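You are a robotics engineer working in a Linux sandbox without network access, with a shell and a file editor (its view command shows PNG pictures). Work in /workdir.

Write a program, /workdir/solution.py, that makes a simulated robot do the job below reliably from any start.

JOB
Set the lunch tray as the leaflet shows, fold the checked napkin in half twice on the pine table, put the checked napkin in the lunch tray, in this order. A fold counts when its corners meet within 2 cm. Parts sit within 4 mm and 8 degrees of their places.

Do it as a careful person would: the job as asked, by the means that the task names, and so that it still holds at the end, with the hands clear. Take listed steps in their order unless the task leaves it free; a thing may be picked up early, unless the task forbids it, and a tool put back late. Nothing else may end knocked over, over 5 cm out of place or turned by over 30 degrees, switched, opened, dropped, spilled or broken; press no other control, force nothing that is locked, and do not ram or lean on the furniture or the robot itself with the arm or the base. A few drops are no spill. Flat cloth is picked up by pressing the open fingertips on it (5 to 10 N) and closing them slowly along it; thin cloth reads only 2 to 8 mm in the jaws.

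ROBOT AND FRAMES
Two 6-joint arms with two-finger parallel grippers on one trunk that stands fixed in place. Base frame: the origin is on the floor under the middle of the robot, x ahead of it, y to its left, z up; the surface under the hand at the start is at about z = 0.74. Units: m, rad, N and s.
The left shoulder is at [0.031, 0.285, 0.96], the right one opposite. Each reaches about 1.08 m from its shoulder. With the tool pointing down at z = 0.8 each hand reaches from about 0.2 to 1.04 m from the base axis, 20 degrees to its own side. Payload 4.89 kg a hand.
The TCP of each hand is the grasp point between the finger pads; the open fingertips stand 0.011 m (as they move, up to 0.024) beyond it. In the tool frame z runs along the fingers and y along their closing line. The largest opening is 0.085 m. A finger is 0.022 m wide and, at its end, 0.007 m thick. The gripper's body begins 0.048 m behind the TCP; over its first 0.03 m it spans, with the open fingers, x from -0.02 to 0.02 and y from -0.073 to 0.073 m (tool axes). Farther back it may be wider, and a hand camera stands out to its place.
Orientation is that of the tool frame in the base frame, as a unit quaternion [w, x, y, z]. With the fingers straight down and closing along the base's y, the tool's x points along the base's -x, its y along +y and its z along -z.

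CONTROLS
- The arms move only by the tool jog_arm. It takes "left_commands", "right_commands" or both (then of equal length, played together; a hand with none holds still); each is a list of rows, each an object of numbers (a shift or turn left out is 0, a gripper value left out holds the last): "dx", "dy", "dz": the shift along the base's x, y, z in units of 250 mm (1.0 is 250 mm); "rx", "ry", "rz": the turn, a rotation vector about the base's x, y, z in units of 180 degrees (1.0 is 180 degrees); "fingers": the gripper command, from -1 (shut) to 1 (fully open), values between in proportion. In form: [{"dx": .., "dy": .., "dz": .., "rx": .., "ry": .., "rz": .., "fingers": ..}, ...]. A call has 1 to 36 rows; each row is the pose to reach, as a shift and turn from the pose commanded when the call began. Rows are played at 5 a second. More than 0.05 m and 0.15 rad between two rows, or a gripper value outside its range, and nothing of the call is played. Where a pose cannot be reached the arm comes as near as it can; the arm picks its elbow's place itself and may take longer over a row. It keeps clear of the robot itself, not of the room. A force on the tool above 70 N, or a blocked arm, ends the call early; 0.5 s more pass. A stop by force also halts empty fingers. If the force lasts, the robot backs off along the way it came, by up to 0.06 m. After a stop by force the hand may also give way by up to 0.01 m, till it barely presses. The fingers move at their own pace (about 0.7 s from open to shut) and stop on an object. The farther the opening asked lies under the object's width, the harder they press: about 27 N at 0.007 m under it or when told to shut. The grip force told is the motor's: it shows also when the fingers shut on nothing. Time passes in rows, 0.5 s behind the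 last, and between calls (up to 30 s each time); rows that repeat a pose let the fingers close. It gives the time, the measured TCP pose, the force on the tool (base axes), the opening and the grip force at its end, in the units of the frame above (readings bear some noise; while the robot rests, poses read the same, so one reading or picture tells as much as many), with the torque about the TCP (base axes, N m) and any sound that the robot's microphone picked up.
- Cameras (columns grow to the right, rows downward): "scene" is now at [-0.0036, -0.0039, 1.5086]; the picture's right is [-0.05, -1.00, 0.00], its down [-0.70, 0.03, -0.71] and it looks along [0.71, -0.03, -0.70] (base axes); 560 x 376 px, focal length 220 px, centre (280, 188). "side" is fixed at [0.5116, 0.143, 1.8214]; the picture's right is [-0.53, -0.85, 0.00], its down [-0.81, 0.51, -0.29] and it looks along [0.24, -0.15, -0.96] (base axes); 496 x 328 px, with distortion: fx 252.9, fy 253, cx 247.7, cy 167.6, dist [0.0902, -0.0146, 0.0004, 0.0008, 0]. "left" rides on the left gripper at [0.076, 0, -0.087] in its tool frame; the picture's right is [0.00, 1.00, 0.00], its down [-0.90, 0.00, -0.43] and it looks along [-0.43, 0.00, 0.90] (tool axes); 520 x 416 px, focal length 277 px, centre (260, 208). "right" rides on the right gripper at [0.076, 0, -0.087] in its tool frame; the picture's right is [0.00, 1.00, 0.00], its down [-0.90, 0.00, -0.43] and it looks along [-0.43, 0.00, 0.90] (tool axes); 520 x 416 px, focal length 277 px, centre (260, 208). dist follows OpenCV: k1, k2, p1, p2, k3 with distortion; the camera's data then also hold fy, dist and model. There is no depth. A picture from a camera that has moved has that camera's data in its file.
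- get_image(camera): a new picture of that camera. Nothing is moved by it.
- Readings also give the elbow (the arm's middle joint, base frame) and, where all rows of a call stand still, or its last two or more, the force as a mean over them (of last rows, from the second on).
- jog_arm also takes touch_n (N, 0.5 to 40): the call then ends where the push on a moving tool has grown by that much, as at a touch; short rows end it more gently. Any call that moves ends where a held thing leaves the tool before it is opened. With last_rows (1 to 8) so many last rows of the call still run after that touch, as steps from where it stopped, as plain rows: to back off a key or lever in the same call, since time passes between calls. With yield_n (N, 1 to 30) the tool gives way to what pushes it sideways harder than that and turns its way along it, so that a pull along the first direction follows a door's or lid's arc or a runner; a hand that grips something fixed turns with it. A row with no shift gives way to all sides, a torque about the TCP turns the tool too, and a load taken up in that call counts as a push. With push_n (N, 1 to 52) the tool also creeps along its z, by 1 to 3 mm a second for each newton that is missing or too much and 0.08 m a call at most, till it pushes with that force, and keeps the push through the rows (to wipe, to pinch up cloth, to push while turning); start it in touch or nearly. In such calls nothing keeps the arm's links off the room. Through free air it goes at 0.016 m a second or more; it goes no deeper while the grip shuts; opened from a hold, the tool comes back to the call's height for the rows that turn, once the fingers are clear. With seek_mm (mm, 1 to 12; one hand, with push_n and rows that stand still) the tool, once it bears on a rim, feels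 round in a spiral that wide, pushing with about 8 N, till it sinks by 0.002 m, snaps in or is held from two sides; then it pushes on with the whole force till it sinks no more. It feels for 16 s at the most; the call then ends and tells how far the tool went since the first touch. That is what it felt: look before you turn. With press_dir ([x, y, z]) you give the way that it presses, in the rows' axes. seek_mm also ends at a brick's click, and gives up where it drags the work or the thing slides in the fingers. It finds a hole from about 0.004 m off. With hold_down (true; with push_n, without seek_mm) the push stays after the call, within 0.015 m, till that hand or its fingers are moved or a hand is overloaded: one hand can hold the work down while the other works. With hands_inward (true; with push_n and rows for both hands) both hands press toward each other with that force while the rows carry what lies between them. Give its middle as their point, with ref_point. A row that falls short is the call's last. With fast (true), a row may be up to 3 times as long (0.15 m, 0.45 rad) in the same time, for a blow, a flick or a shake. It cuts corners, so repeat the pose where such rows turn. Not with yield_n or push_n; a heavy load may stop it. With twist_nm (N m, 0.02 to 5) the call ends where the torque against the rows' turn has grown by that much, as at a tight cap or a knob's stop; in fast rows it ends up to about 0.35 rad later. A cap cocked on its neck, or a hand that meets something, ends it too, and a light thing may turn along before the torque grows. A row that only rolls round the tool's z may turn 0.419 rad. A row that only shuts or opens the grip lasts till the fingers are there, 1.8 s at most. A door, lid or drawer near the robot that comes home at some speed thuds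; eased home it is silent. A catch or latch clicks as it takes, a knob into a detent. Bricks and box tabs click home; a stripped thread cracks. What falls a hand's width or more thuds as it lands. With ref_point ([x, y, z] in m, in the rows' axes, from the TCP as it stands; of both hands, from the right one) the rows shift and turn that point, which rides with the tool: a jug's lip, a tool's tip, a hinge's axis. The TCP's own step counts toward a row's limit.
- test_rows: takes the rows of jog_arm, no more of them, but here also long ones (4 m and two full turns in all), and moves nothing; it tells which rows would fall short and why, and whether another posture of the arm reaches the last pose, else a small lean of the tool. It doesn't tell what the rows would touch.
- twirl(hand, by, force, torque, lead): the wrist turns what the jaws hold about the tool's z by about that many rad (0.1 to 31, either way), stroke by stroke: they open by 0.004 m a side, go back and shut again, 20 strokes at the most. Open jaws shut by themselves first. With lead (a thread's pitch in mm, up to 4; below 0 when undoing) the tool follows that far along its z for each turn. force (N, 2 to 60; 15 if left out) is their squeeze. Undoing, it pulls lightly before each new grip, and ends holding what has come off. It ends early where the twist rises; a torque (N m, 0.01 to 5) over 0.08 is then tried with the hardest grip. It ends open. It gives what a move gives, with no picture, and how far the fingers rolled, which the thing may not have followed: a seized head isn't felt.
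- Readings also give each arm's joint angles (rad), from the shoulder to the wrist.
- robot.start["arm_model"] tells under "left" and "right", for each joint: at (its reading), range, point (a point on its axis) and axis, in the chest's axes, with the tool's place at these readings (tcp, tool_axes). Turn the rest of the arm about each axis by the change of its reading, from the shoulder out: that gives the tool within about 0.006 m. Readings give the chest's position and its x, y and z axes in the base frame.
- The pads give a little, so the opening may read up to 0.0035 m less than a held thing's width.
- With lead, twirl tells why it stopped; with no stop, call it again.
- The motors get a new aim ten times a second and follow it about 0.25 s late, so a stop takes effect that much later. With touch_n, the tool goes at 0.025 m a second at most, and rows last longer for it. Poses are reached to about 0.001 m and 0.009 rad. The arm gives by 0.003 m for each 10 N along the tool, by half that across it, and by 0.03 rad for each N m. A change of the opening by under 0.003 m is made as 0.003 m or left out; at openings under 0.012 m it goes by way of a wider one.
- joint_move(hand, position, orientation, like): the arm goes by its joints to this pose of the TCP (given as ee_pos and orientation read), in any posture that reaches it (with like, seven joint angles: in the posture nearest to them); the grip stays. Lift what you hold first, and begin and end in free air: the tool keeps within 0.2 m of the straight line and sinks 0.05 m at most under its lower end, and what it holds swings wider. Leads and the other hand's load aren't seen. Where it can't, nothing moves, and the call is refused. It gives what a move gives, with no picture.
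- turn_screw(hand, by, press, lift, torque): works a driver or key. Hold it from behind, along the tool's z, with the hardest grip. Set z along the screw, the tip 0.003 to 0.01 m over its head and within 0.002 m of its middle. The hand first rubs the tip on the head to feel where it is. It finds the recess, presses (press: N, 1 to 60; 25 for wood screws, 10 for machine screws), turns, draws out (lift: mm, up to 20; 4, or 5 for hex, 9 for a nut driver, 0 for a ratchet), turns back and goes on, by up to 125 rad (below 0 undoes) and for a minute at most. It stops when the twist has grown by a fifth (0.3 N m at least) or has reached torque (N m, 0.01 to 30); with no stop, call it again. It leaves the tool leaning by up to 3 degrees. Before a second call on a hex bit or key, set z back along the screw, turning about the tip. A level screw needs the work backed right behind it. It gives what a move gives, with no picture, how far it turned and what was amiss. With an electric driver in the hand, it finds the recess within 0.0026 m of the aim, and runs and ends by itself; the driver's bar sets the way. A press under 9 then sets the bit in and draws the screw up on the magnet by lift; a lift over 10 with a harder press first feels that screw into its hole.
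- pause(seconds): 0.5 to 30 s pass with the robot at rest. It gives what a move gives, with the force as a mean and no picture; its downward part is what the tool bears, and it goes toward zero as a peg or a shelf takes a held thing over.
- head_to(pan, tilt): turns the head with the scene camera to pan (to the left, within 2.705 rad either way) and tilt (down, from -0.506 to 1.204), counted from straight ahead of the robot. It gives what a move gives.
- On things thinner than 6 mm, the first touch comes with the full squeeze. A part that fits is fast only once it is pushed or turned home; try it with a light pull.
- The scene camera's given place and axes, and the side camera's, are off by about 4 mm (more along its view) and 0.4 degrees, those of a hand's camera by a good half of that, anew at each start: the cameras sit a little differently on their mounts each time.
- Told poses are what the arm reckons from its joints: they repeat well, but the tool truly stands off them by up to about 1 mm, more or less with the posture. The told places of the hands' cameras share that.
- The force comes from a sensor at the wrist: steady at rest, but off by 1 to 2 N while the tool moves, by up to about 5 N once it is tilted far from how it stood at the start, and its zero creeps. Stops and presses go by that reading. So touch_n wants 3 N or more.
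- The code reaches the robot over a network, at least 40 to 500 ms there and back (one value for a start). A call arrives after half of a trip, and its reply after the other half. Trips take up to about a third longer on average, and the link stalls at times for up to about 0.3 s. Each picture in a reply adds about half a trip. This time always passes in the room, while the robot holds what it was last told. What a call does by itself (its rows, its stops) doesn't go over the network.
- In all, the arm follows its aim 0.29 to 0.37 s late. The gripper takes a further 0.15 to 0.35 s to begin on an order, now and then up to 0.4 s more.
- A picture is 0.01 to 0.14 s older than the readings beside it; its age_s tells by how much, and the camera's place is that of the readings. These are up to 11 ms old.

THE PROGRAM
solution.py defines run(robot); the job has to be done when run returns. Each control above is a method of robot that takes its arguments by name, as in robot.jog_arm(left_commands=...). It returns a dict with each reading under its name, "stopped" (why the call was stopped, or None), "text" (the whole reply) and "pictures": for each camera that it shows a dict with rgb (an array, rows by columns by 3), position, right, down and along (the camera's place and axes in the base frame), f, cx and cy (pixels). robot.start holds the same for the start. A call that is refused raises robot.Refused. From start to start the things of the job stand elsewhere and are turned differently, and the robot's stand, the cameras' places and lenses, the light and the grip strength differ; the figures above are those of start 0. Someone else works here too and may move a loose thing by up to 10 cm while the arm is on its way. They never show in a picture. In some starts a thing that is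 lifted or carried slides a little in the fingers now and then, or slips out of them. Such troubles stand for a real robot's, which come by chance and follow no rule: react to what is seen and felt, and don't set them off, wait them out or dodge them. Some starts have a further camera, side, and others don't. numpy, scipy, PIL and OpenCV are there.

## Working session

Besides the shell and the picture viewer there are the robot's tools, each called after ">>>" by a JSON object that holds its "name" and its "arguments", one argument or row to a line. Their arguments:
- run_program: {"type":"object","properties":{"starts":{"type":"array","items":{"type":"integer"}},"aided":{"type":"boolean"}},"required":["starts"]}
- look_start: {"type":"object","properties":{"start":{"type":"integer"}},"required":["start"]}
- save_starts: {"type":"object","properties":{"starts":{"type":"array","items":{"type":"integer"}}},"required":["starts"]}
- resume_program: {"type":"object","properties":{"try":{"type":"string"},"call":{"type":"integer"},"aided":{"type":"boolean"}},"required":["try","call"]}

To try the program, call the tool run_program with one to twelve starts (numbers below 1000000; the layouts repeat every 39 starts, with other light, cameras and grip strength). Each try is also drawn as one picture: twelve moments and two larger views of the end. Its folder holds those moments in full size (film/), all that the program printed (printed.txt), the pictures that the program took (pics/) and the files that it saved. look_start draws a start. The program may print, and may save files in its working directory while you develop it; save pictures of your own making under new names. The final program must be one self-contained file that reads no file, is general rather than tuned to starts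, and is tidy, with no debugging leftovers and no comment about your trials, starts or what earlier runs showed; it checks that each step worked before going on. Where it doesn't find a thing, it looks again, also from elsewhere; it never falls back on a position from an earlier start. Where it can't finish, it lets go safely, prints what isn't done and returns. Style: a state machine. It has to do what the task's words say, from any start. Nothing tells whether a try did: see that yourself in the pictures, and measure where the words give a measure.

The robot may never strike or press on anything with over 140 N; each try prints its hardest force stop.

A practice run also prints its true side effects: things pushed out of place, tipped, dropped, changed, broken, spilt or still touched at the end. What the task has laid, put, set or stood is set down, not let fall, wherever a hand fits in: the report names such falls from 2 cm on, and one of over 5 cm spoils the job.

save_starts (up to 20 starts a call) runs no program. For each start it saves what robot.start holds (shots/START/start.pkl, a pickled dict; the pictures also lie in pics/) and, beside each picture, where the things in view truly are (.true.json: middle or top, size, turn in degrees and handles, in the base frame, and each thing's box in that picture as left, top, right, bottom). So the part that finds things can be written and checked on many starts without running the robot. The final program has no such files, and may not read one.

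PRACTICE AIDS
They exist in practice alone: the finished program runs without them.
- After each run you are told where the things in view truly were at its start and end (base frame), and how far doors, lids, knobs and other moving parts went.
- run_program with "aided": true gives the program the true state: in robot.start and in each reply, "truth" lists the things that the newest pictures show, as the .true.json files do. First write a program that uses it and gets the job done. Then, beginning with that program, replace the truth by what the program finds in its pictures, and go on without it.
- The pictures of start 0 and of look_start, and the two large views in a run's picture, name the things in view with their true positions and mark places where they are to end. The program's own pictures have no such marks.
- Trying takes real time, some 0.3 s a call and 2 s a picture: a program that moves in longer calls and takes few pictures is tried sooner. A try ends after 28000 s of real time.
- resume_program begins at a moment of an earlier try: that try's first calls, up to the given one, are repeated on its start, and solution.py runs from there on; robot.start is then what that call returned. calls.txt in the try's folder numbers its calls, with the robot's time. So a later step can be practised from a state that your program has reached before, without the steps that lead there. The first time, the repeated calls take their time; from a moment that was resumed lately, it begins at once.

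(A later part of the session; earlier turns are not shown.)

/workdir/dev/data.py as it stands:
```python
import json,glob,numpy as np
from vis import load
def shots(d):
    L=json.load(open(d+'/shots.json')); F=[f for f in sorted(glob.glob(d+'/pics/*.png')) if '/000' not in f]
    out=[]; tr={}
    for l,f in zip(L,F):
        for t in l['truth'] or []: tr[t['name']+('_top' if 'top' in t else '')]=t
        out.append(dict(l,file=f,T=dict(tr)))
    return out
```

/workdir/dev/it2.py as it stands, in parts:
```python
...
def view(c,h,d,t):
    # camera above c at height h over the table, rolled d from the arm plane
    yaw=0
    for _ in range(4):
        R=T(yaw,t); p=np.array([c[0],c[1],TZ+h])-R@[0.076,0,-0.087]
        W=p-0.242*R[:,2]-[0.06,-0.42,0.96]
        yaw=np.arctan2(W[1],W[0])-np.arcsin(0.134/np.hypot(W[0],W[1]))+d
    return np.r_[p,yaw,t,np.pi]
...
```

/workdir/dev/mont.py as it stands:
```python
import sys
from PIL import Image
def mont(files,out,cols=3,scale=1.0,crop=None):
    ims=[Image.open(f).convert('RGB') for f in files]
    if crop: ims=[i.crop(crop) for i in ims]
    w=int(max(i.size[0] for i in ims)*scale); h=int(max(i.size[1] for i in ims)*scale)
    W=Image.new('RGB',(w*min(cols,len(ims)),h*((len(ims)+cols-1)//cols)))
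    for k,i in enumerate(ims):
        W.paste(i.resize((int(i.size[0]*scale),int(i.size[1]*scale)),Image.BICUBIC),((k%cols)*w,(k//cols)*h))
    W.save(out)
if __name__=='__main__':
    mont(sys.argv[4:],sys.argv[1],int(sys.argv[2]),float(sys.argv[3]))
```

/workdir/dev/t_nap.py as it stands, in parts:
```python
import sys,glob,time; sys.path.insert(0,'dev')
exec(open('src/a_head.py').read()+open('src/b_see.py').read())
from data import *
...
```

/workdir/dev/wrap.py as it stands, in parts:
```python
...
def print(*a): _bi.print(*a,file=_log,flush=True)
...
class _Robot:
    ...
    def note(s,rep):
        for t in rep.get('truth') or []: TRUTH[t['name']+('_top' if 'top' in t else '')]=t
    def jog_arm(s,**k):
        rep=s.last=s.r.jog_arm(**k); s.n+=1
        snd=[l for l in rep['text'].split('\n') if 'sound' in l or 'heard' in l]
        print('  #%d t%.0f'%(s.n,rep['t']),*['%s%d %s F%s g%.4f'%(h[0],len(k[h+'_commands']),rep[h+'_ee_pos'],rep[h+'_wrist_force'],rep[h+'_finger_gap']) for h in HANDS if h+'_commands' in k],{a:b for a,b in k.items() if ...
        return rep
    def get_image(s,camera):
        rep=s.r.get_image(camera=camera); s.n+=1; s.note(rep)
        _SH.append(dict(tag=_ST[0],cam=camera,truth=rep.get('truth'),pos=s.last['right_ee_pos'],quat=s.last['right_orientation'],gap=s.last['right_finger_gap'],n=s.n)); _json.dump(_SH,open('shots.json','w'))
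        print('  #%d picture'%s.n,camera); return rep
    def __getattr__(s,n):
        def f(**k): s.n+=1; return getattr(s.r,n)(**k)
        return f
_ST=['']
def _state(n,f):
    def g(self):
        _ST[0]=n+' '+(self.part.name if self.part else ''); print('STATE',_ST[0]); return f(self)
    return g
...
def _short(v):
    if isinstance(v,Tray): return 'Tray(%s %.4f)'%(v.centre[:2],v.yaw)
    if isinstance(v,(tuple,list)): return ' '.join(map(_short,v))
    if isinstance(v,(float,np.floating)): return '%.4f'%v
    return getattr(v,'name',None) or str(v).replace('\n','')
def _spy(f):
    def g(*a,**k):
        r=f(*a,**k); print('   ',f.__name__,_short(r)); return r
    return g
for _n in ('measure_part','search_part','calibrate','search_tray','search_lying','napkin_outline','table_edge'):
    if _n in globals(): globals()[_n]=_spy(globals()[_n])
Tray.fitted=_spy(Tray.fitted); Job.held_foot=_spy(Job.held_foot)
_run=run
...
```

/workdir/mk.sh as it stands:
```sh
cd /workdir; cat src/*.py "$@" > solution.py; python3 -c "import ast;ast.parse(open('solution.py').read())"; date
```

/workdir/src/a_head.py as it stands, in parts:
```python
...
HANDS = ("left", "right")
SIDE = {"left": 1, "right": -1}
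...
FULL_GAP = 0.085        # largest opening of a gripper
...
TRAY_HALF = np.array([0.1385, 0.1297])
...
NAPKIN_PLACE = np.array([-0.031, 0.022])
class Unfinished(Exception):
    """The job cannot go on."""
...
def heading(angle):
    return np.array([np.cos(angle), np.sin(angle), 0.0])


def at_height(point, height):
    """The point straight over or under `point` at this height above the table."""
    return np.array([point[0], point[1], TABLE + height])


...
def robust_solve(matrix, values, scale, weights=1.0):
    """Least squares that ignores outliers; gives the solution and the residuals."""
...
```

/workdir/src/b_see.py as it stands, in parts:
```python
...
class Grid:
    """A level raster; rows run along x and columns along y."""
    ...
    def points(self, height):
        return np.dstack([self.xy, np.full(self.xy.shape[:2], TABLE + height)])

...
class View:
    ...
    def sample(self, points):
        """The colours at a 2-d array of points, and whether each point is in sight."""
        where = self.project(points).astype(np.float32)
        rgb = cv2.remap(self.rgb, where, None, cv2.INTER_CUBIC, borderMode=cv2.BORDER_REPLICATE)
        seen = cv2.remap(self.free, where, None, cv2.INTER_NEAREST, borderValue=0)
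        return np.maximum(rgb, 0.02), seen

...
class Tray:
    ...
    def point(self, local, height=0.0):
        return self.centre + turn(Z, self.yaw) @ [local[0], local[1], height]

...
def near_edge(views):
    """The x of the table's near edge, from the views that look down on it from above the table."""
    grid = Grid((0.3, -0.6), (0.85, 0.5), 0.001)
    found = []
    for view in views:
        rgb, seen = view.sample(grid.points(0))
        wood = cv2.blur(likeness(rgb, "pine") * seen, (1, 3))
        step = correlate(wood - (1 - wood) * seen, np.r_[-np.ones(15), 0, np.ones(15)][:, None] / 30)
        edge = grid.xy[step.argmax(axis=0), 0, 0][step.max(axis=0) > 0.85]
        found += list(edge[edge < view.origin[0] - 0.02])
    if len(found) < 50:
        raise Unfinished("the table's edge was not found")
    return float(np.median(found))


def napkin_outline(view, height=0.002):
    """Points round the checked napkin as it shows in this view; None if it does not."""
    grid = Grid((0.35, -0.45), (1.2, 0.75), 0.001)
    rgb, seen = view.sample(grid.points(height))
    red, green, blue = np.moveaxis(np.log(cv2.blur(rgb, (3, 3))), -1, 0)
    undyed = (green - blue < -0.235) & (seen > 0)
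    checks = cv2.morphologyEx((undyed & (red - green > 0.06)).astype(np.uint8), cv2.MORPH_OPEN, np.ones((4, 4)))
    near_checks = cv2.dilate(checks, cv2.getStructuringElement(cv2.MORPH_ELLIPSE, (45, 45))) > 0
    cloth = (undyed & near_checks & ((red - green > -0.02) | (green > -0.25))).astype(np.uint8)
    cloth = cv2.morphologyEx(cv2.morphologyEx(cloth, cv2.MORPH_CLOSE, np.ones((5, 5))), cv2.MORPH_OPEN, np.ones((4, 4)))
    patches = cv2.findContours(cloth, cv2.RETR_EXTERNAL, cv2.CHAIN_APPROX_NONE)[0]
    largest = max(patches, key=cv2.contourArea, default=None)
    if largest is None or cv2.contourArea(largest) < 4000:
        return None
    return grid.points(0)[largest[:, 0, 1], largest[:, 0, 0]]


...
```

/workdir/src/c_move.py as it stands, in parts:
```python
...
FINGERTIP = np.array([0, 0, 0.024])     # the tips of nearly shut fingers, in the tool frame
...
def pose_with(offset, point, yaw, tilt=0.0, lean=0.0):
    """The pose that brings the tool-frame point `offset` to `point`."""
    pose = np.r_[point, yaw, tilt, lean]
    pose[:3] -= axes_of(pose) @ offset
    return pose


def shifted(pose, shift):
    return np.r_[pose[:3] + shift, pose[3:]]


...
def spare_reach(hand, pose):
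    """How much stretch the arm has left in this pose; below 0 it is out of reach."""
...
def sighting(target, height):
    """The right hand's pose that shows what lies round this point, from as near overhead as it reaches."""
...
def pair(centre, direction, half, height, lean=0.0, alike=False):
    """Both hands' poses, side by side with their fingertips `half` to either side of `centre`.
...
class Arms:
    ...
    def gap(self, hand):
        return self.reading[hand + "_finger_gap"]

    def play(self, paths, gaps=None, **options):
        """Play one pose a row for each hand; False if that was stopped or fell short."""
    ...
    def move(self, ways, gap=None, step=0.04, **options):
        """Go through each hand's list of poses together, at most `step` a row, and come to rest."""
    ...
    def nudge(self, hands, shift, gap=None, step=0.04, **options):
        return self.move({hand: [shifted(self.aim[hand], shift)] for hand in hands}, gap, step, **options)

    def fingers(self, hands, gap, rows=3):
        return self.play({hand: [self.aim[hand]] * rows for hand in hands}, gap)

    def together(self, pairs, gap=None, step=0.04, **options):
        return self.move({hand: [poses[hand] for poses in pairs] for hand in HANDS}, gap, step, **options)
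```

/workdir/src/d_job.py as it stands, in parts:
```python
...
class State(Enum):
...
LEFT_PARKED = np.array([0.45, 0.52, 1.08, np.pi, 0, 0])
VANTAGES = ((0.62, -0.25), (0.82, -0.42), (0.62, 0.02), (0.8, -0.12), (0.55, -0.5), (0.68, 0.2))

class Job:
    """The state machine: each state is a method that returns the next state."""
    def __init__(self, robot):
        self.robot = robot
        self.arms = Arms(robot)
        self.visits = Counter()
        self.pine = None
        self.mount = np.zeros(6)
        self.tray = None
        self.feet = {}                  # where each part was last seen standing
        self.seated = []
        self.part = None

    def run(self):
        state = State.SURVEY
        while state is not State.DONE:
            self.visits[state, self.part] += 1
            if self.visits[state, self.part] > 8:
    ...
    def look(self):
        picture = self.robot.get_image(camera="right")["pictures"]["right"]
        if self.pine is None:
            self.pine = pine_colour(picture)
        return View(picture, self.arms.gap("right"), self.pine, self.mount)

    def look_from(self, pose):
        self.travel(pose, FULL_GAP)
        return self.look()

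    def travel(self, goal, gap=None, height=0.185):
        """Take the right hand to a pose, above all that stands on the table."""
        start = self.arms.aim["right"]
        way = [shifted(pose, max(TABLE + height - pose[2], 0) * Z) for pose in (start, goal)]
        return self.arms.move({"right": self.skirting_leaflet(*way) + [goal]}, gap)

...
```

```bash
cd /workdir && python3 - <<'E'
import re
s=open('src/b_see.py').read()
s=s.replace("    return float(np.median(found))\n","    return float(np.median(found)) + grid.step\n")
i=s.index('def napkin_outline')
s=s[:i]+'''def napkin_outline(view):
    """Points round the checked napkin as it shows in this view; None if it does not."""
    grid = Grid((0.35, -0.45), (1.2, 0.75), 0.001)
    rgb, seen = view.sample(grid.points(0.002))
    red, green, blue = np.moveaxis(np.log(cv2.blur(rgb, (3, 3))), -1, 0)
    undyed = (green - blue < -0.2) & (seen > 0)
    checks = cv2.morphologyEx((undyed & (red - green > 0.06)).astype(np.uint8), cv2.MORPH_OPEN, np.ones((5, 5)))
    near_checks = cv2.dilate(checks, cv2.getStructuringElement(cv2.MORPH_ELLIPSE, (45, 45))) > 0
    cloth = (undyed & near_checks & ((red - green > -0.02) | (green > -0.25))).astype(np.uint8)
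    for operation in (cv2.MORPH_CLOSE, cv2.MORPH_OPEN):
        cloth = cv2.morphologyEx(cloth, operation, np.ones((5, 5)))
    patches = cv2.findContours(cloth, cv2.RETR_EXTERNAL, cv2.CHAIN_APPROX_NONE)[0]
    largest = max(patches, key=cv2.contourArea, default=None)
    if largest is None or cv2.contourArea(largest) < 4000:
        return None
    return grid.points(0)[largest[:, 0, 1], largest[:, 0, 0]]


class Sheet:
    """The napkin's outline, fitted with four straight sides."""

    def __init__(self, outline):
        flat = (1000 * outline[:, :2]).astype(np.float32)
        box = cv2.minAreaRect(flat)
        yaw = (np.radians(box[2]) + np.pi / 4) % (np.pi / 2) - np.pi / 4
        lines = []
        for side in range(4):           # left, near, right, far
            normal, along = heading(yaw + (side + 1) * np.pi / 2), heading(yaw + (side + 2) * np.pi / 2)
            out, run = outline @ normal, outline @ along
            middle = (run.max() + run.min()) / 2
            own = (np.abs(run - middle) < 0.42 * np.ptp(run)) & (out > out.min() + np.ptp(out) / 2)
            level = np.median(out[own])
            (slope, offset), _ = robust_solve(np.column_stack([run[own] - middle, np.ones(own.sum())]),
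                                              out[own] - level, 0.004)
            lines.append(np.r_[(normal - slope * along)[:2], level + offset - slope * middle])
        crossings = [np.array([lines[side], lines[(side + 1) % 4]]) for side in range(4)]
        self.corners = np.array([at_height(np.linalg.solve(both[:, :2], both[:, 2]), 0) for both in crossings])
        near_left, near_right, far_right, far_left = self.corners
        self.centre = self.corners.mean(axis=0)
        self.near, self.far = (near_left + near_right) / 2, (far_left + far_right) / 2
        self.yaw = np.arctan2(*(self.far - self.near)[1::-1])
        self.length = np.linalg.norm(self.far - self.near)
        self.width = np.linalg.norm(near_left + far_left - near_right - far_right) / 2
        self.filled = cv2.contourArea(flat) / (box[1][0] * box[1][1])


def far_end(outline):
    """The middle of the far end of a strip that runs away from the robot."""
    end = outline[outline[:, 0] > outline[:, 0].max() - 0.05]
    middle = (end[:, 1].min() + end[:, 1].max()) / 2
    aside = np.abs(end[:, 1] - middle)
    x = np.median(end[aside < 0.06, 0])
    sides = end[(aside > 0.06) & (end[:, 0] < x - 0.008), 1]
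    return at_height((x, (np.median(sides[sides < middle]) + np.median(sides[sides > middle])) / 2), 0)
'''
open('src/b_see.py','w').write(s)
s=open('src/d_job.py').read()
s=s.replace("        self.part = None\n\n    def run","        self.part = None\n        self.edge = None                # x of the table's near edge\n        self.sheet = None               # the napkin as last seen\n        self.span = None                # the length of its first fold\n\n    def run")
open('src/d_job.py','w').write(s)
E
cat > src/e_cloth.py <<'E'

    # ---- folding the napkin

    def sight_napkin(self, near, height):
        """Look until the whole napkin shows in the middle of the picture."""
        self.arms.move({"left": [shifted(self.arms.aim["left"], 0.02 * Z), LEFT_PARKED]}, FULL_GAP)
        elsewhere = [self.tray.point(offset) for offset in ((-0.1, 0.35), (0.1, 0.5), (-0.1, 0.6), (-0.1, 0))]
        for _ in range(8):
            outline = napkin_outline(self.look_from(sighting(near, height)))
            if outline is None and not elsewhere:
                break
            if outline is None:
                near = elsewhere.pop(0)
                continue
            self.sheet = Sheet(outline)
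            if np.linalg.norm(self.sheet.centre - at_height(near, 0)) < 0.05:
                return self.sheet
            near = self.sheet.centre
        raise Unfinished("the napkin was not found")

    def glide(self, keys, half, gap=None, step=0.016, alike=False, **options):
        """Move both hands, at a fixed spacing, through keys of (x, y, direction, height, lean)."""
        way = [np.array(keys[0])]
        for key in map(np.array, keys[1:]):
            count = int(np.linalg.norm((key - way[-1]) * [1, 1, 0.17, 1, 0.14]) / step) + 2
            way += list(np.linspace(way[-1], key, count)[1:])
        return self.arms.together([pair(key, key[2], half, *key[3:], alike) for key in way], gap, **options)

    def bring_hands(self, poses, gap):
        """Take both hands to these poses, the left one last."""
        self.travel(poses["right"], gap)
        self.arms.move({"left": [shifted(poses["left"], 0.06 * (Y + Z)), poses["left"]]}, gap)

    def find_napkin(self):
        sheet = self.sight_napkin(self.tray.point((-0.03, 0.37)), 0.5)
        if min(sheet.length, sheet.width) < 0.29 or sheet.filled < 0.88:
            raise Unfinished("the napkin does not lie flat")
        self.span = sheet.width
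        upright = pair(sheet.centre, sheet.yaw, self.span / 2 - PINCH_INSET, 0.05, alike=True)
        return State.DRAW_NAPKIN if max(abs(pose[5]) for pose in upright.values()) > 0.01 else State.FIRST_FOLD

    def draw_napkin(self):
        """Slide the napkin by its near hem to where both hands reach its middle."""
        sheet = self.sheet
        hem = sheet.near + 0.035 * heading(sheet.yaw)
        start = pair(hem, sheet.yaw, 0.125, 0.006, alike=True)
        self.bring_hands({hand: shifted(pose, 0.09 * Z) for hand, pose in start.items()}, 0.02)
        self.arms.together([start])
        goal = at_height((self.edge + 0.04, self.tray.point(TRAY_HALF)[1] + 0.19), 0)
        paths = {hand: [pose] * 3 for hand, pose in start.items()}
        for share in np.linspace(0, 1, 13)[1:]:
            yaw = sheet.yaw * (1 - share)
            for hand, pose in start.items():
                tip = hem + share * (goal - hem) + SIDE[hand] * 0.125 * heading(yaw + np.pi / 2) + 0.006 * Z
                paths[hand].append(pose_with(FINGERTIP, tip, pose[3] + yaw - sheet.yaw, 0, pose[5]))
        self.arms.play(paths, push_n=3, press_dir=[0, 0, -1])
        self.arms.nudge(HANDS, 0.1 * Z, step=0.015)
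        return State.FIND_NAPKIN

    def laying_keys(self, half):
        """The way that lays the hanging napkin beside the tray, one end just over the table's edge."""
        def keys(y):
            return [(self.edge - OVERHANG + self.span / 2, y + aside, -np.pi / 2, height, 0)
                    for aside, height in ((0.19, 0.17), (0.175, 0.13), (0.135, 0.12), (0, 0.01))]

        def awkwardness(y):
            first, last = (pair(key, key[2], half, *key[3:], True) for key in keys(y)[::3])
            short = max(0.012 - spare_reach(hand, poses[hand]) for poses in (first, last) for hand in HANDS)
            return (max(short, 0) + 0.02 * max(abs(pose[5]) for pose in first.values())
                    + 0.04 * max(abs(pose[5]) for pose in last.values()) + 0.03 * y)

        return keys(min(self.tray.point(TRAY_HALF)[1] + np.arange(0.04, 0.2, 0.02), key=awkwardness))

    def first_fold(self):
        """Pinch both ends of the napkin's midline, lift till the halves hang together, and lay them down."""
        centre, yaw, half = self.sheet.centre, self.sheet.yaw + TWIST, self.span / 2 - PINCH_INSET
        down = pair(centre, yaw, half, 0.006, alike=True)
        self.bring_hands({hand: shifted(pose, 0.095 * Z) for hand, pose in down.items()}, 0.035)
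        self.look()
        self.arms.together([down])
        gaps = [0.035] * 4 + list(np.linspace(0.03, 0, 7)) + [0]
        self.arms.play({hand: [down[hand]] * len(gaps) for hand in HANDS}, gaps, push_n=7, press_dir=[0, 0, -1])
        if not all(0.0007 < self.arms.gap(hand) < 0.012 for hand in HANDS):
            self.arms.fingers(HANDS, 0.035)
            self.arms.nudge(HANDS, 0.1 * Z, step=0.015)
            return State.FIND_NAPKIN
        laying = self.laying_keys(half)
        self.glide([(*centre[:2], yaw, 0.002, 0), (*centre[:2], yaw, 0.19, 0), (*laying[0][:3], 0.19, 0), laying[0]],
                   half, alike=True)
        self.glide(laying, half, alike=True)
        self.arms.fingers(HANDS, 0.025)
        self.arms.move({hand: [shifted(self.arms.aim[hand], rise * Z) for rise in (0.015, 0.03, 0.045, 0.12)]
                        for hand in HANDS})
        self.sight_napkin(np.add(laying[-1][:2], (0, 0.08)), 0.42)
        return State.SECOND_FOLD

    def take_at_edge(self, y, opening):
        """Grip what overhangs the table's edge by its faces; gives the key at which it is held."""
        ready = np.array([self.edge + TUNE.get('in', 0) + opening / 2 * np.cos(LEAN), y, 0, opening / 2 * np.sin(LEAN) - 0.022, LEAN])
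        held = np.array([self.edge + TUNE.get('in', 0) + 0.002, y, 0, 0.004, LEAN])
        over = (ready[0] - 0.02, y, 0, 0.12, 0.3)
        self.bring_hands(pair(over, 0, GRIP_HALF + 0.02, *over[3:]), opening)
        self.glide([over, (ready[0] - 0.05, y, 0, 0.05, LEAN), ready - [0.05, 0, 0, 0, 0], ready], GRIP_HALF, step=0.02)
        self.look()
        shares = np.minimum(np.arange(1, 12) / 8, 1)
        pairs = [pair(key, 0, GRIP_HALF, *key[3:]) for key in ready + shares[:, None] * (held - ready)]
        self.arms.play({hand: [poses[hand] for poses in pairs] for hand in HANDS}, list(opening * (1 - shares)))
        self.look()
        return held

    def second_fold(self):
        """Take the strip's near end, draw the strip back and lay that end on the far one."""
        strip = self.sheet
        held = self.take_at_edge(strip.near[1], 0.06)
        tab = self.span - (strip.far[0] - held[0])
        top = np.array([self.edge - 0.025, held[1], 0, 0.17, 0.1])
        self.glide([held, (self.edge - 0.01, held[1], 0, 0.06, 0.5), top], GRIP_HALF)
        for _ in range(3):
            end = far_end(napkin_outline(self.look()))
            excess = end[0] - (self.edge + self.span / 2 - TUNE.get('spine', 0.014))
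            if excess < 0.004:
                break
            self.glide([top, top - [excess, 0, 0, 0, 0]], GRIP_HALF, step=0.008)
            top[0] -= excess
        print('tab', tab, 'end', end - [self.edge, 0, 0])
        x, aside, lean = end[0] - tab + TUNE.get('ahead', 0), end[1] - held[1], TUNE.get('lend', -0.25)
        self.glide([top, (x - 0.09, held[1] + 0.4 * aside, 0, 0.125, 0), (x - 0.03, held[1] + 0.8 * aside, 0, 0.06, 0.7 * lean),
                    (x, end[1], 0, 0.012, lean)], GRIP_HALF, step=0.012)
        self.look()
        self.arms.nudge(HANDS, 0.002 * Z)
        self.arms.fingers(HANDS, TUNE.get('open', 0.02))
        self.arms.nudge(HANDS, TUNE.get('comb', 0.03) * X + TUNE.get('rise', 0.006) * Z, step=0.01)
        self.arms.nudge(HANDS, 0.1 * Z - 0.03 * X)
        self.sight_napkin(end - 0.08 * X, 0.36)
        return State.CARRY_NAPKIN

    def carry_napkin(self):
        """Take the folded napkin by its spine and lay it in the tray."""
        held = self.take_at_edge(self.sheet.near[1], 0.065)
        x, y, _ = self.tray.point(NAPKIN_PLACE)
        self.glide([held, (held[0] + 0.06, held[1], 0, 0.19, 0.3), (x + 0.075, y, 0, 0.19, 0.5)], GRIP_HALF)
        self.glide([(x + ahead, y, 0, height, 0.5) for ahead, height in
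                    ((0.075, 0.19), (0.075, 0.135), (0.05, 0.115), (-0.06, 0.024))], GRIP_HALF)
        self.look()
        self.arms.fingers(HANDS, 0.02)
        self.arms.nudge(HANDS, 0.04 * Z - 0.01 * X, step=0.015)
        self.arms.nudge(HANDS, 0.12 * Z)
        return State.CHECK_NAPKIN

    def check_napkin(self):
        self.sight_napkin(self.tray.point(NAPKIN_PLACE), 0.36)
        return State.DONE
E
python3 - <<'E'
s=open('/workdir/src/d_job.py').read()
s=s.replace("VANTAGES = (","""PINCH_INSET = 0.018                     # how far inside its hems the napkin is pinched
OVERHANG = 0.018                        # how far the once folded napkin is laid over the table's edge
GRIP_HALF = 0.057                       # half the spacing of the hands on the folded napkin
LEAN = 0.7                              # their lean where they take it at the table's edge
TWIST = 0.0
TUNE = {}
VANTAGES = (""")
open('/workdir/src/d_job.py','w').write(s)
s=open('/workdir/dev/wrap.py').read()
s=s.replace("""if rep['stopped'] else '',*snd)
""","""if rep['stopped'] else '',*snd); s.note(rep); _nap()
""").replace("print('  #%d picture'%s.n,camera); return rep","print('  #%d picture'%s.n,camera); _nap(); return rep")
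s=s.replace("_ST=['']","""_ST=['']; _LN=[None]
def _nap(tag='      nap',force=False):
    if not ('NAPKIN' in _ST[0] or 'FOLD' in _ST[0]) or 'checked napkin' not in TRUTH: return
    C=np.array(TRUTH['checked napkin']['own_corners']); e=TRUTH['pine table_top']['top'][0]-0.36
    if not force and _LN[0] is not None and np.abs(C-_LN[0]).max()<0.0015: return
    _LN[0]=C
    print(tag,' '.join('(%d %d %d)'%tuple(np.round(1000*(c-[e,0,0.74]))) for c in C),'spread %.0f'%(1000*max(np.linalg.norm(p-q) for p in C for q in C)))""")
s=s.replace("print('STATE',_ST[0]); return f(self)","print('STATE',_ST[0]); r=f(self); _nap('RESULT '+n,True); return r")
s=s.replace("'napkin_outline','table_edge'","'near_edge','far_end'")
s=s.replace("    if isinstance(v,(tuple,list))","    if isinstance(v,Sheet): return 'Sheet(%s L%.4f W%.4f yaw%.3f fill%.2f)'%((v.corners[:,:2]*1000).round().astype(int).tolist(),v.length,v.width,v.yaw,v.filled)\n    if isinstance(v,(tuple,list))")
s=s.replace("Job.held_foot=_spy(Job.held_foot)","Job.held_foot=_spy(Job.held_foot); Job.sight_napkin=_spy(Job.sight_napkin)")
open('/workdir/dev/wrap.py','w').write(s)
E
cat > dev/clothonly.py <<'E'
def _skip(self):
    self.part=None; return State.FIND_NAPKIN
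Job.next_part=_skip
Job.locate_parts=lambda self,views,parts: []
E
sh mk.sh dev/wrap.py dev/clothonly.py; python3 dev/t_nap.py | tail -3
```

```text
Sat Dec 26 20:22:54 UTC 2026
[ 11.   -7.    4.4   1.5  -7.   -1.    9.4 -14.9] 0.3171913985374708 0.313399732636884 0.8807399395913572 0.15034961700439453
[ 115.8 -108.5  -96.3   20.3   -8.3   -1.8   -9.   -91.2] 0.30527098896178556 0.26288131251146757 0.7045386534615505 0.14639925956726074
[  15.2    7.2    3.3   -1.1   99.2  -33.4 -161.   -93.4] 0.31298716435614665 0.28861490419054014 0.62909156231188 0.11371827125549316
```

>>> {"name": "run_program", "arguments": {
  "starts": [35,26,9,19,30,8,11,16],
  "aided": true
}}

```text
start 35: the program ran to its end; ended at 39 s after 19 calls; force stops 0; side effects: none; picture: runs/023_start35/film.png
truly, at the start (base frame, m): olive jar middle [0.655, -0.33, 0.766], turned -163.0 degrees; tiramisu jar middle [0.624, -0.239, 0.771], turned -17.0 degrees; small glass middle [0.65, -0.418, 0.777], turned 71.0 degrees; lemonade bottle middle [0.936, -0.411, 0.809], turned 0.0 degrees; salt cellar middle [0.746, -0.423, 0.768], turned -155.0 degrees; pepper pot middle [0.816, -0.396, 0.768], turned -75.0 degrees; checked napkin middle [0.826, 0.21, 0.74], its own corners [[0.718, 0.421, 0.741], [0.621, 0.112, 0.741], [0.927, 0.009, 0.741], [1.024, 0.317, 0.741]], 100% lying open; pine table top [0.942, 0.03, 0.74], turned -90.0 degrees; lunch tray top [0.813, -0.173, 0.746], turned -90.0 degrees
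truly, at the end (base frame, m): olive jar middle [0.655, -0.33, 0.766], turned -163.0 degrees; tiramisu jar middle [0.624, -0.239, 0.771], turned -17.0 degrees; small glass middle [0.65, -0.418, 0.777], turned 71.0 degrees; lemonade bottle middle [0.936, -0.411, 0.809], turned 0.0 degrees; salt cellar middle [0.746, -0.423, 0.768], turned -155.0 degrees; pepper pot middle [0.816, -0.396, 0.768], turned -75.0 degrees; checked napkin middle [0.826, 0.21, 0.74], its own corners [[0.718, 0.421, 0.741], [0.621, 0.112, 0.741], [0.927, 0.009, 0.741], [1.024, 0.317, 0.741]], 100% lying open; pine table top [0.942, 0.03, 0.74], turned -90.0 degrees; lunch tray top [0.813, -0.173, 0.746], turned -90.0 degrees; leaflet middle [1.139, 0.11, 0.873], turned -99.0 degrees; lunch tray middle [0.844, -0.195, 0.754], turned -90.0 degrees

start 26: the program ran to its end; ended at 82 s after 24 calls; force stops 0; side effects: none; picture: runs/023_start26/film.png
truly, at the start (base frame, m): olive jar middle [0.638, -0.202, 0.766], turned 24.0 degrees; tiramisu jar middle [0.688, -0.379, 0.771], turned 71.0 degrees; small glass middle [0.737, -0.522, 0.777], turned 144.0 degrees; lemonade bottle middle [0.991, -0.396, 0.809], turned 11.0 degrees; salt cellar middle [0.668, -0.488, 0.768], turned -6.0 degrees; pepper pot middle [0.865, -0.37, 0.768], turned 49.0 degrees; checked napkin middle [0.815, 0.164, 0.74], its own corners [[0.669, 0.35, 0.741], [0.633, 0.029, 0.741], [0.953, -0.014, 0.741], [0.989, 0.307, 0.741]], 100% lying open; pine table top [0.942, 0.03, 0.74], turned -90.0 degrees; lunch tray top [0.813, -0.173, 0.746], turned -90.0 degrees; lunch tray middle [0.844, -0.195, 0.754], turned -90.0 degrees
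truly, at the end (base frame, m): olive jar middle [0.638, -0.202, 0.766], turned 24.0 degrees; tiramisu jar middle [0.688, -0.379, 0.771], turned 71.0 degrees; small glass middle [0.737, -0.522, 0.777], turned 144.0 degrees; lemonade bottle middle [0.991, -0.396, 0.809], turned 11.0 degrees; salt cellar middle [0.668, -0.488, 0.768], turned -6.0 degrees; pepper pot middle [0.865, -0.37, 0.768], turned 49.0 degrees; checked napkin middle [0.716, 0.062, 0.741], its own corners [[0.877, 0.156, 0.742], [0.559, 0.138, 0.725], [0.564, 0.127, 0.72], [0.878, 0.132, 0.741]], 51% lying open; pine table top [0.942, 0.03, 0.74], turned -90.0 degrees; lunch tray top [0.813, -0.173, 0.746], turned -90.0 degrees; lunch tray middle [0.844, -0.195, 0.754], turned -90.0 degrees

start 9: the program ran to its end; ended at 43 s after 19 calls; force stops 0; side effects: none; picture: runs/023_start9/film.png
truly, at the start (base frame, m): olive jar middle [0.665, -0.434, 0.766], turned 159.0 degrees; tiramisu jar middle [0.646, -0.243, 0.771], turned -2.0 degrees; small glass middle [0.723, -0.342, 0.777], turned 23.0 degrees; lemonade bottle middle [0.862, -0.354, 0.809], turned -94.0 degrees; salt cellar middle [0.936, -0.471, 0.768], turned -146.0 degrees; pepper pot middle [0.649, -0.147, 0.768], turned -162.0 degrees; checked napkin middle [0.773, 0.223, 0.74], its own corners [[0.61, 0.392, 0.741], [0.605, 0.07, 0.741], [0.928, 0.059, 0.741], [0.932, 0.382, 0.741]], 100% lying open; pine table top [0.942, 0.08, 0.74], turned -90.0 degrees; lunch tray top [0.813, -0.123, 0.746], turned -90.0 degrees; lunch tray middle [0.844, -0.145, 0.754], turned -90.0 degrees
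truly, at the end (base frame, m): olive jar middle [0.665, -0.434, 0.766], turned 159.0 degrees; tiramisu jar middle [0.646, -0.243, 0.771], turned -2.0 degrees; small glass middle [0.723, -0.342, 0.777], turned 23.0 degrees; lemonade bottle middle [0.862, -0.354, 0.809], turned -94.0 degrees; salt cellar middle [0.936, -0.471, 0.768], turned -146.0 degrees; pepper pot middle [0.649, -0.147, 0.768], turned -162.0 degrees; checked napkin middle [0.773, 0.223, 0.74], its own corners [[0.61, 0.392, 0.741], [0.605, 0.07, 0.741], [0.928, 0.059, 0.741], [0.932, 0.382, 0.741]], 100% lying open; pine table top [0.942, 0.08, 0.74], turned -90.0 degrees; lunch tray top [0.813, -0.123, 0.746], turned -90.0 degrees; leaflet middle [1.133, 0.161, 0.873], turned -81.0 degrees; lunch tray middle [0.844, -0.145, 0.754], turned -90.0 degrees

start 19: the program ran to its end; ended at 39 s after 18 calls; force stops 0; side effects: none; picture: runs/023_start19/film.png
truly, at the start (base frame, m): olive jar middle [0.649, -0.255, 0.766], turned 39.0 degrees; tiramisu jar middle [0.643, -0.132, 0.771], turned -28.0 degrees; small glass middle [0.771, -0.328, 0.777], turned 178.0 degrees; lemonade bottle middle [0.874, -0.414, 0.809], turned -91.0 degrees; salt cellar middle [0.753, -0.405, 0.768], turned -141.0 degrees; pepper pot middle [0.666, -0.332, 0.768], turned -118.0 degrees; checked napkin middle [0.844, 0.235, 0.74], its own corners [[0.653, 0.374, 0.741], [0.705, 0.055, 0.741], [1.025, 0.102, 0.741], [0.972, 0.42, 0.741]], 100% lying open; pine table top [0.942, 0.08, 0.74], turned -90.0 degrees; lunch tray top [0.813, -0.123, 0.746], turned -90.0 degrees
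truly, at the end (base frame, m): olive jar middle [0.649, -0.255, 0.766], turned 39.0 degrees; tiramisu jar middle [0.643, -0.132, 0.771], turned -28.0 degrees; small glass middle [0.771, -0.328, 0.777], turned 178.0 degrees; lemonade bottle middle [0.874, -0.414, 0.809], turned -91.0 degrees; salt cellar middle [0.753, -0.405, 0.768], turned -141.0 degrees; pepper pot middle [0.666, -0.332, 0.768], turned -118.0 degrees; checked napkin middle [0.844, 0.235, 0.74], its own corners [[0.653, 0.374, 0.741], [0.705, 0.055, 0.741], [1.025, 0.102, 0.741], [0.972, 0.42, 0.741]], 100% lying open; pine table top [0.942, 0.08, 0.74], turned -90.0 degrees; lunch tray top [0.813, -0.123, 0.746], turned -90.0 degrees; lunch tray middle [0.844, -0.145, 0.754], turned -90.0 degrees

start 30: the program ran to its end; ended at 38 s after 19 calls; force stops 0; side effects: none; picture: runs/023_start30/film.png
truly, at the start (base frame, m): olive jar middle [0.607, -0.153, 0.766], turned -106.0 degrees; tiramisu jar middle [0.584, -0.238, 0.771], turned 163.0 degrees; small glass middle [0.678, -0.473, 0.777], turned -105.0 degrees; lemonade bottle middle [0.818, -0.486, 0.809], turned 110.0 degrees; salt cellar middle [0.626, -0.371, 0.768], turned 4.0 degrees; pepper pot middle [0.908, -0.375, 0.768], turned 63.0 degrees; checked napkin middle [0.769, 0.175, 0.74], its own corners [[0.546, 0.252, 0.741], [0.688, -0.038, 0.741], [0.981, 0.099, 0.741], [0.838, 0.389, 0.741]], 100% lying open; pine table top [0.892, 0.03, 0.74], turned -90.0 degrees; lunch tray top [0.763, -0.173, 0.746], turned -90.0 degrees; lunch tray middle [0.794, -0.195, 0.754], turned -90.0 degrees
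truly, at the end (base frame, m): olive jar middle [0.607, -0.153, 0.766], turned -106.0 degrees; tiramisu jar middle [0.584, -0.238, 0.771], turned 163.0 degrees; small glass middle [0.678, -0.473, 0.777], turned -105.0 degrees; lemonade bottle middle [0.818, -0.486, 0.809], turned 110.0 degrees; salt cellar middle [0.626, -0.371, 0.768], turned 4.0 degrees; pepper pot middle [0.908, -0.375, 0.768], turned 63.0 degrees; checked napkin middle [0.769, 0.175, 0.74], its own corners [[0.546, 0.252, 0.741], [0.688, -0.038, 0.741], [0.981, 0.099, 0.741], [0.838, 0.389, 0.741]], 100% lying open; pine table top [0.892, 0.03, 0.74], turned -90.0 degrees; lunch tray top [0.763, -0.173, 0.746], turned -90.0 degrees; lunch tray middle [0.794, -0.195, 0.754], turned -90.0 degrees

start 8: the program ran to its end; ended at 35 s after 18 calls; force stops 0; side effects: none; picture: runs/023_start8/film.png
truly, at the start (base frame, m): olive jar middle [0.845, -0.286, 0.766], turned 148.0 degrees; tiramisu jar middle [0.658, -0.001, 0.771], turned -97.0 degrees; small glass middle [0.692, -0.254, 0.777], turned 95.0 degrees; lemonade bottle middle [0.729, -0.342, 0.809], turned -99.0 degrees; salt cellar middle [0.943, -0.252, 0.768], turned -84.0 degrees; pepper pot middle [0.605, -0.19, 0.768], turned 132.0 degrees; checked napkin middle [0.783, 0.3, 0.74], its own corners [[0.617, 0.468, 0.741], [0.617, 0.145, 0.741], [0.939, 0.139, 0.741], [0.939, 0.462, 0.741]], 100% lying open; pine table top [0.942, 0.18, 0.74], turned -90.0 degrees; lunch tray top [0.813, -0.023, 0.746], turned -90.0 degrees; lunch tray middle [0.844, -0.045, 0.754], turned -90.0 degrees
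truly, at the end (base frame, m): olive jar middle [0.845, -0.286, 0.766], turned 148.0 degrees; tiramisu jar middle [0.658, -0.001, 0.771], turned -97.0 degrees; small glass middle [0.692, -0.254, 0.777], turned 95.0 degrees; lemonade bottle middle [0.729, -0.342, 0.809], turned -99.0 degrees; salt cellar middle [0.943, -0.252, 0.768], turned -84.0 degrees; pepper pot middle [0.605, -0.19, 0.768], turned 132.0 degrees; checked napkin middle [0.783, 0.3, 0.74], its own corners [[0.617, 0.468, 0.741], [0.617, 0.145, 0.741], [0.939, 0.139, 0.741], [0.939, 0.462, 0.741]], 100% lying open; pine table top [0.942, 0.18, 0.74], turned -90.0 degrees; lunch tray top [0.813, -0.023, 0.746], turned -90.0 degrees

start 11: the program ran to its end; ended at 37 s after 19 calls; force stops 0; side effects: none; picture: runs/023_start11/film.png
truly, at the start (base frame, m): olive jar middle [0.631, -0.333, 0.766], turned -105.0 degrees; tiramisu jar middle [0.596, -0.091, 0.771], turned -83.0 degrees; small glass middle [0.777, -0.394, 0.777], turned 115.0 degrees; lemonade bottle middle [0.899, -0.452, 0.809], turned 117.0 degrees; salt cellar middle [0.9, -0.365, 0.768], turned 26.0 degrees; pepper pot middle [0.604, -0.178, 0.768], turned 105.0 degrees; checked napkin middle [0.773, 0.235, 0.74], its own corners [[0.584, 0.376, 0.741], [0.632, 0.057, 0.741], [0.952, 0.099, 0.741], [0.903, 0.419, 0.741]], 100% lying open; pine table top [0.892, 0.08, 0.74], turned -90.0 degrees; lunch tray top [0.763, -0.123, 0.746], turned -90.0 degrees; lunch tray middle [0.794, -0.145, 0.754], turned -90.0 degrees
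truly, at the end (base frame, m): olive jar middle [0.631, -0.333, 0.766], turned -105.0 degrees; tiramisu jar middle [0.596, -0.091, 0.771], turned -83.0 degrees; small glass middle [0.777, -0.394, 0.777], turned 115.0 degrees; lemonade bottle middle [0.899, -0.452, 0.809], turned 117.0 degrees; salt cellar middle [0.9, -0.365, 0.768], turned 26.0 degrees; pepper pot middle [0.604, -0.178, 0.768], turned 105.0 degrees; checked napkin middle [0.773, 0.235, 0.74], its own corners [[0.584, 0.376, 0.741], [0.632, 0.057, 0.741], [0.952, 0.099, 0.741], [0.903, 0.419, 0.741]], 100% lying open; pine table top [0.892, 0.08, 0.74], turned -90.0 degrees; lunch tray top [0.763, -0.123, 0.746], turned -90.0 degrees; leaflet middle [1.116, 0.166, 0.873], turned -88.0 degrees; lunch tray middle [0.794, -0.145, 0.754], turned -90.0 degrees

start 16: the program ran to its end; ended at 93 s after 38 calls; force stops 0; side effects: none; picture: runs/023_start16/film.png
truly, at the start (base frame, m): olive jar middle [0.69, -0.35, 0.766], turned 99.0 degrees; tiramisu jar middle [0.698, -0.135, 0.771], turned -131.0 degrees; small glass middle [0.937, -0.471, 0.777], turned -117.0 degrees; lemonade bottle middle [0.952, -0.383, 0.809], turned -106.0 degrees; salt cellar middle [0.674, -0.265, 0.768], turned -32.0 degrees; pepper pot middle [0.771, -0.473, 0.768], turned -137.0 degrees; checked napkin middle [0.867, 0.175, 0.74], its own corners [[0.702, 0.342, 0.741], [0.701, 0.02, 0.741], [1.024, 0.013, 0.741], [1.024, 0.336, 0.741]], 100% lying open; pine table top [0.992, 0.03, 0.74], turned -90.0 degrees; lunch tray top [0.863, -0.173, 0.746], turned -90.0 degrees; lunch tray middle [0.894, -0.195, 0.754], turned -90.0 degrees
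truly, at the end (base frame, m): olive jar middle [0.69, -0.35, 0.766], turned 99.0 degrees; tiramisu jar middle [0.698, -0.135, 0.771], turned -131.0 degrees; small glass middle [0.937, -0.471, 0.777], turned -117.0 degrees; lemonade bottle middle [0.952, -0.383, 0.809], turned -106.0 degrees; salt cellar middle [0.674, -0.265, 0.768], turned -32.0 degrees; pepper pot middle [0.771, -0.473, 0.768], turned -137.0 degrees; checked napkin middle [0.8, 0.129, 0.741], its own corners [[0.635, 0.293, 0.741], [0.641, -0.029, 0.741], [0.954, -0.028, 0.741], [0.95, 0.293, 0.741]], 100% lying open; pine table top [0.992, 0.03, 0.74], turned -90.0 degrees; lunch tray top [0.863, -0.173, 0.746], turned -90.0 degrees; lunch tray middle [0.894, -0.195, 0.754], turned -90.0 degrees; leaflet middle [1.176, -0.031, 0.873], turned -89.0 degrees
```

```bash
cd /workdir && for s in 35 8 26; do echo == $s; sed -n '/FIND_NAPKIN/,$p' runs/023_start$s/log.txt | cut -c1-220 | head -40; done; python3 dev/mont.py tmp/a.png 3 1 $(for s in 35 8 9; do ls runs/023_start$s/pics/*.png | tail -1; done)
```

```text
== 35
STATE FIND_NAPKIN 
  #12 t24 l3 [0.4501, 0.5192, 1.0803] F[0.6, 0.3, 1.6] g0.0851  
      nap (136 421 1) (39 112 1) (345 9 1) (442 317 1) spread 462
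  #13 t29 r18 [0.7229, 0.0988, 1.1287] F[0.1, 0.3, 0.2] g0.0851  
  #14 picture right
    sight_napkin Sheet([[730, 412], [629, 114], [927, 9], [1027, 307]] L0.3153 W0.3151 yaw-0.338 fill0.91)
RESULT FIND_NAPKIN (136 421 1) (39 112 1) (345 9 1) (442 317 1) spread 462
STATE FIRST_FOLD 
  #15 t34 r35 [0.7469, 0.0901, 1.0439] F[0.3, 0.8, 1.2] g0.0347  
  #16 t38 l16 [0.875, 0.3414, 0.8649] F[-0.2, -0.4, 0.1] g0.0353  
  #17 picture right
  #18 t39 l19 [0.875, 0.3414, 0.8546] F[-0.4, 0.1, 1.0] g0.0353 r19 [0.7476, 0.0884, 1.0207] F[0.1, -0.1, 2.1] g0.0347  
Not finished: row 1 steps farther than a row can; nothing moved.
END
== 8
STATE FIND_NAPKIN 
  #12 t22 l3 [0.4503, 0.5196, 1.0799] F[0.4, -0.1, 0.3] g0.0851  
      nap (35 468 1) (35 145 1) (357 139 1) (357 462 1) spread 460
  #13 t26 r18 [0.72, 0.2269, 1.1274] F[-0.3, -0.6, 0.9] g0.0851  
  #14 picture right
    sight_napkin Sheet([[630, 463], [622, 148], [938, 138], [943, 452]] L0.3146 W0.3147 yaw-0.032 fill0.92)
RESULT FIND_NAPKIN (35 468 1) (35 145 1) (357 139 1) (357 462 1) spread 460
STATE DRAW_NAPKIN 
  #15 t30 r36 [0.7046, 0.2152, 1.081] F[-0.2, 0.0, 0.7] g0.0201  
  #16 t34 l15 [0.6652, 0.429, 0.8601] F[0.1, 0.3, 0.4] g0.0205  
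  #17 t35 l25 [0.6651, 0.4292, 0.8562] F[0.6, 0.2, 0.2] g0.0205 r25 [0.7025, 0.2131, 1.0743] F[0.5, 0.5, 0.6] g0.0201  
Not finished: row 1 steps farther than a row can; nothing moved.
END
== 26
STATE FIND_NAPKIN 
  #12 t28 l3 [0.4496, 0.5191, 1.0799] F[0.2, -0.2, 0.3] g0.0851  
      nap (87 350 1) (51 29 1) (371 -14 1) (407 307 1) spread 462
  #13 t32 r18 [0.7221, 0.098, 1.1285] F[0.2, 1.2, 1.5] g0.0851  
  #14 picture right
    sight_napkin Sheet([[680, 347], [636, 32], [950, -13], [992, 299]] L0.3166 W0.3167 yaw-0.148 fill0.91)
RESULT FIND_NAPKIN (87 350 1) (51 29 1) (371 -14 1) (407 307 1) spread 462
STATE FIRST_FOLD 
  #15 t38 r36 [0.7515, 0.066, 1.0385] F[-0.5, -0.2, -0.2] g0.0352  
  #16 t42 l16 [0.8347, 0.3048, 0.8649] F[0.1, 0.1, 0.6] g0.0355  
  #17 picture right
  #18 t48 l19 [0.835, 0.305, 0.7698] F[0.0, 0.0, 0.6] g0.0355 r19 [0.7937, 0.0279, 0.7705] F[0.1, -0.1, -0.5] g0.0355  
  #19 t59 l12 [0.8354, 0.3049, 0.7657] F[-1.0, -1.6, 7.0] g0.0048 r12 [0.794, 0.0283, 0.7652] F[-1.7, -0.8, 8.3] g0.0016 {'push_n': 7, 'press_dir': [0, 0, -1]} 
      nap (97 347 1) (67 24 1) (353 -9 1) (390 313 1) spread 438
  #20 t67 l33 [0.8614, 0.1846, 0.9306] F[-0.1, -0.5, 0.6] g0.0016 r33 [0.5804, 0.1844, 0.9294] F[-0.7, -0.1, 0.4] g0.0019  
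      nap (293 188 1) (-26 200 21) (-24 179 20) (299 184 27) spread 325
  #21 t72 l19 [0.8607, -0.0046, 0.7721] F[-0.3, 1.0, 3.7] g0.0016 r19 [0.5805, -0.006, 0.7695] F[0.5, 0.0, 0.3] g0.0019  
      nap (298 152 2) (-23 139 -9) (-21 128 -13) (299 127 1) spread 322
  #22 t74 l3 [0.8608, -0.0045, 0.7702] F[0.0, -0.2, 0.5] g0.0256 r3 [0.5805, -0.006, 0.7697] F[0.0, -0.3, -0.1] g0.0248  
      nap (295 156 1) (-23 138 -15) (-18 127 -20) (296 132 1) spread 319
  #23 t77 l6 [0.8611, -0.0049, 0.8908] F[0.2, -0.2, -0.2] g0.0256 r6 [0.5802, -0.0056, 0.8899] F[-0.1, -0.2, -0.8] g0.0248  
  #24 t82 l20 [0.4488, 0.5202, 1.0766] F[0.3, -0.5, -0.4] g0.0851  
CRASH Traceback (most recent call last):
  File "solution.py", line 1107, in run
    try: _run(_Robot(robot))
         ~~~~^^^^^^^^^^^^^^^
  File "solution.py", line 1052, in run
    job.run()
    ~~~~~~~^^
  File "solution.py", line 694, in run
    state = getattr(self, state.name.lower())()
  File "solution.py", line 1088, in g
    _ST[0]=n+' '+(self.part.name if self.part else ''); print('STATE',_ST[0]); r=f(self); _nap('RESULT '+n,True); return r
                                                                                 ~^^^^^^
  File "solution.py", line 988, in first_fold
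    self.sight_napkin(np.add(laying[-1][:2], (0, 0.08)), 0.42)
    ~~~~~~~~~~~~~~~~~^^^^^^^^^^^^^^^^^^^^^^^^^^^^^^^^^^^^^^^^^
  File "solution.py", line 1100, in g
    r=f(*a,**k); print('   ',f.__name__,_short(r)); return r
  File "solution.py", line 903, in sight_napkin
```

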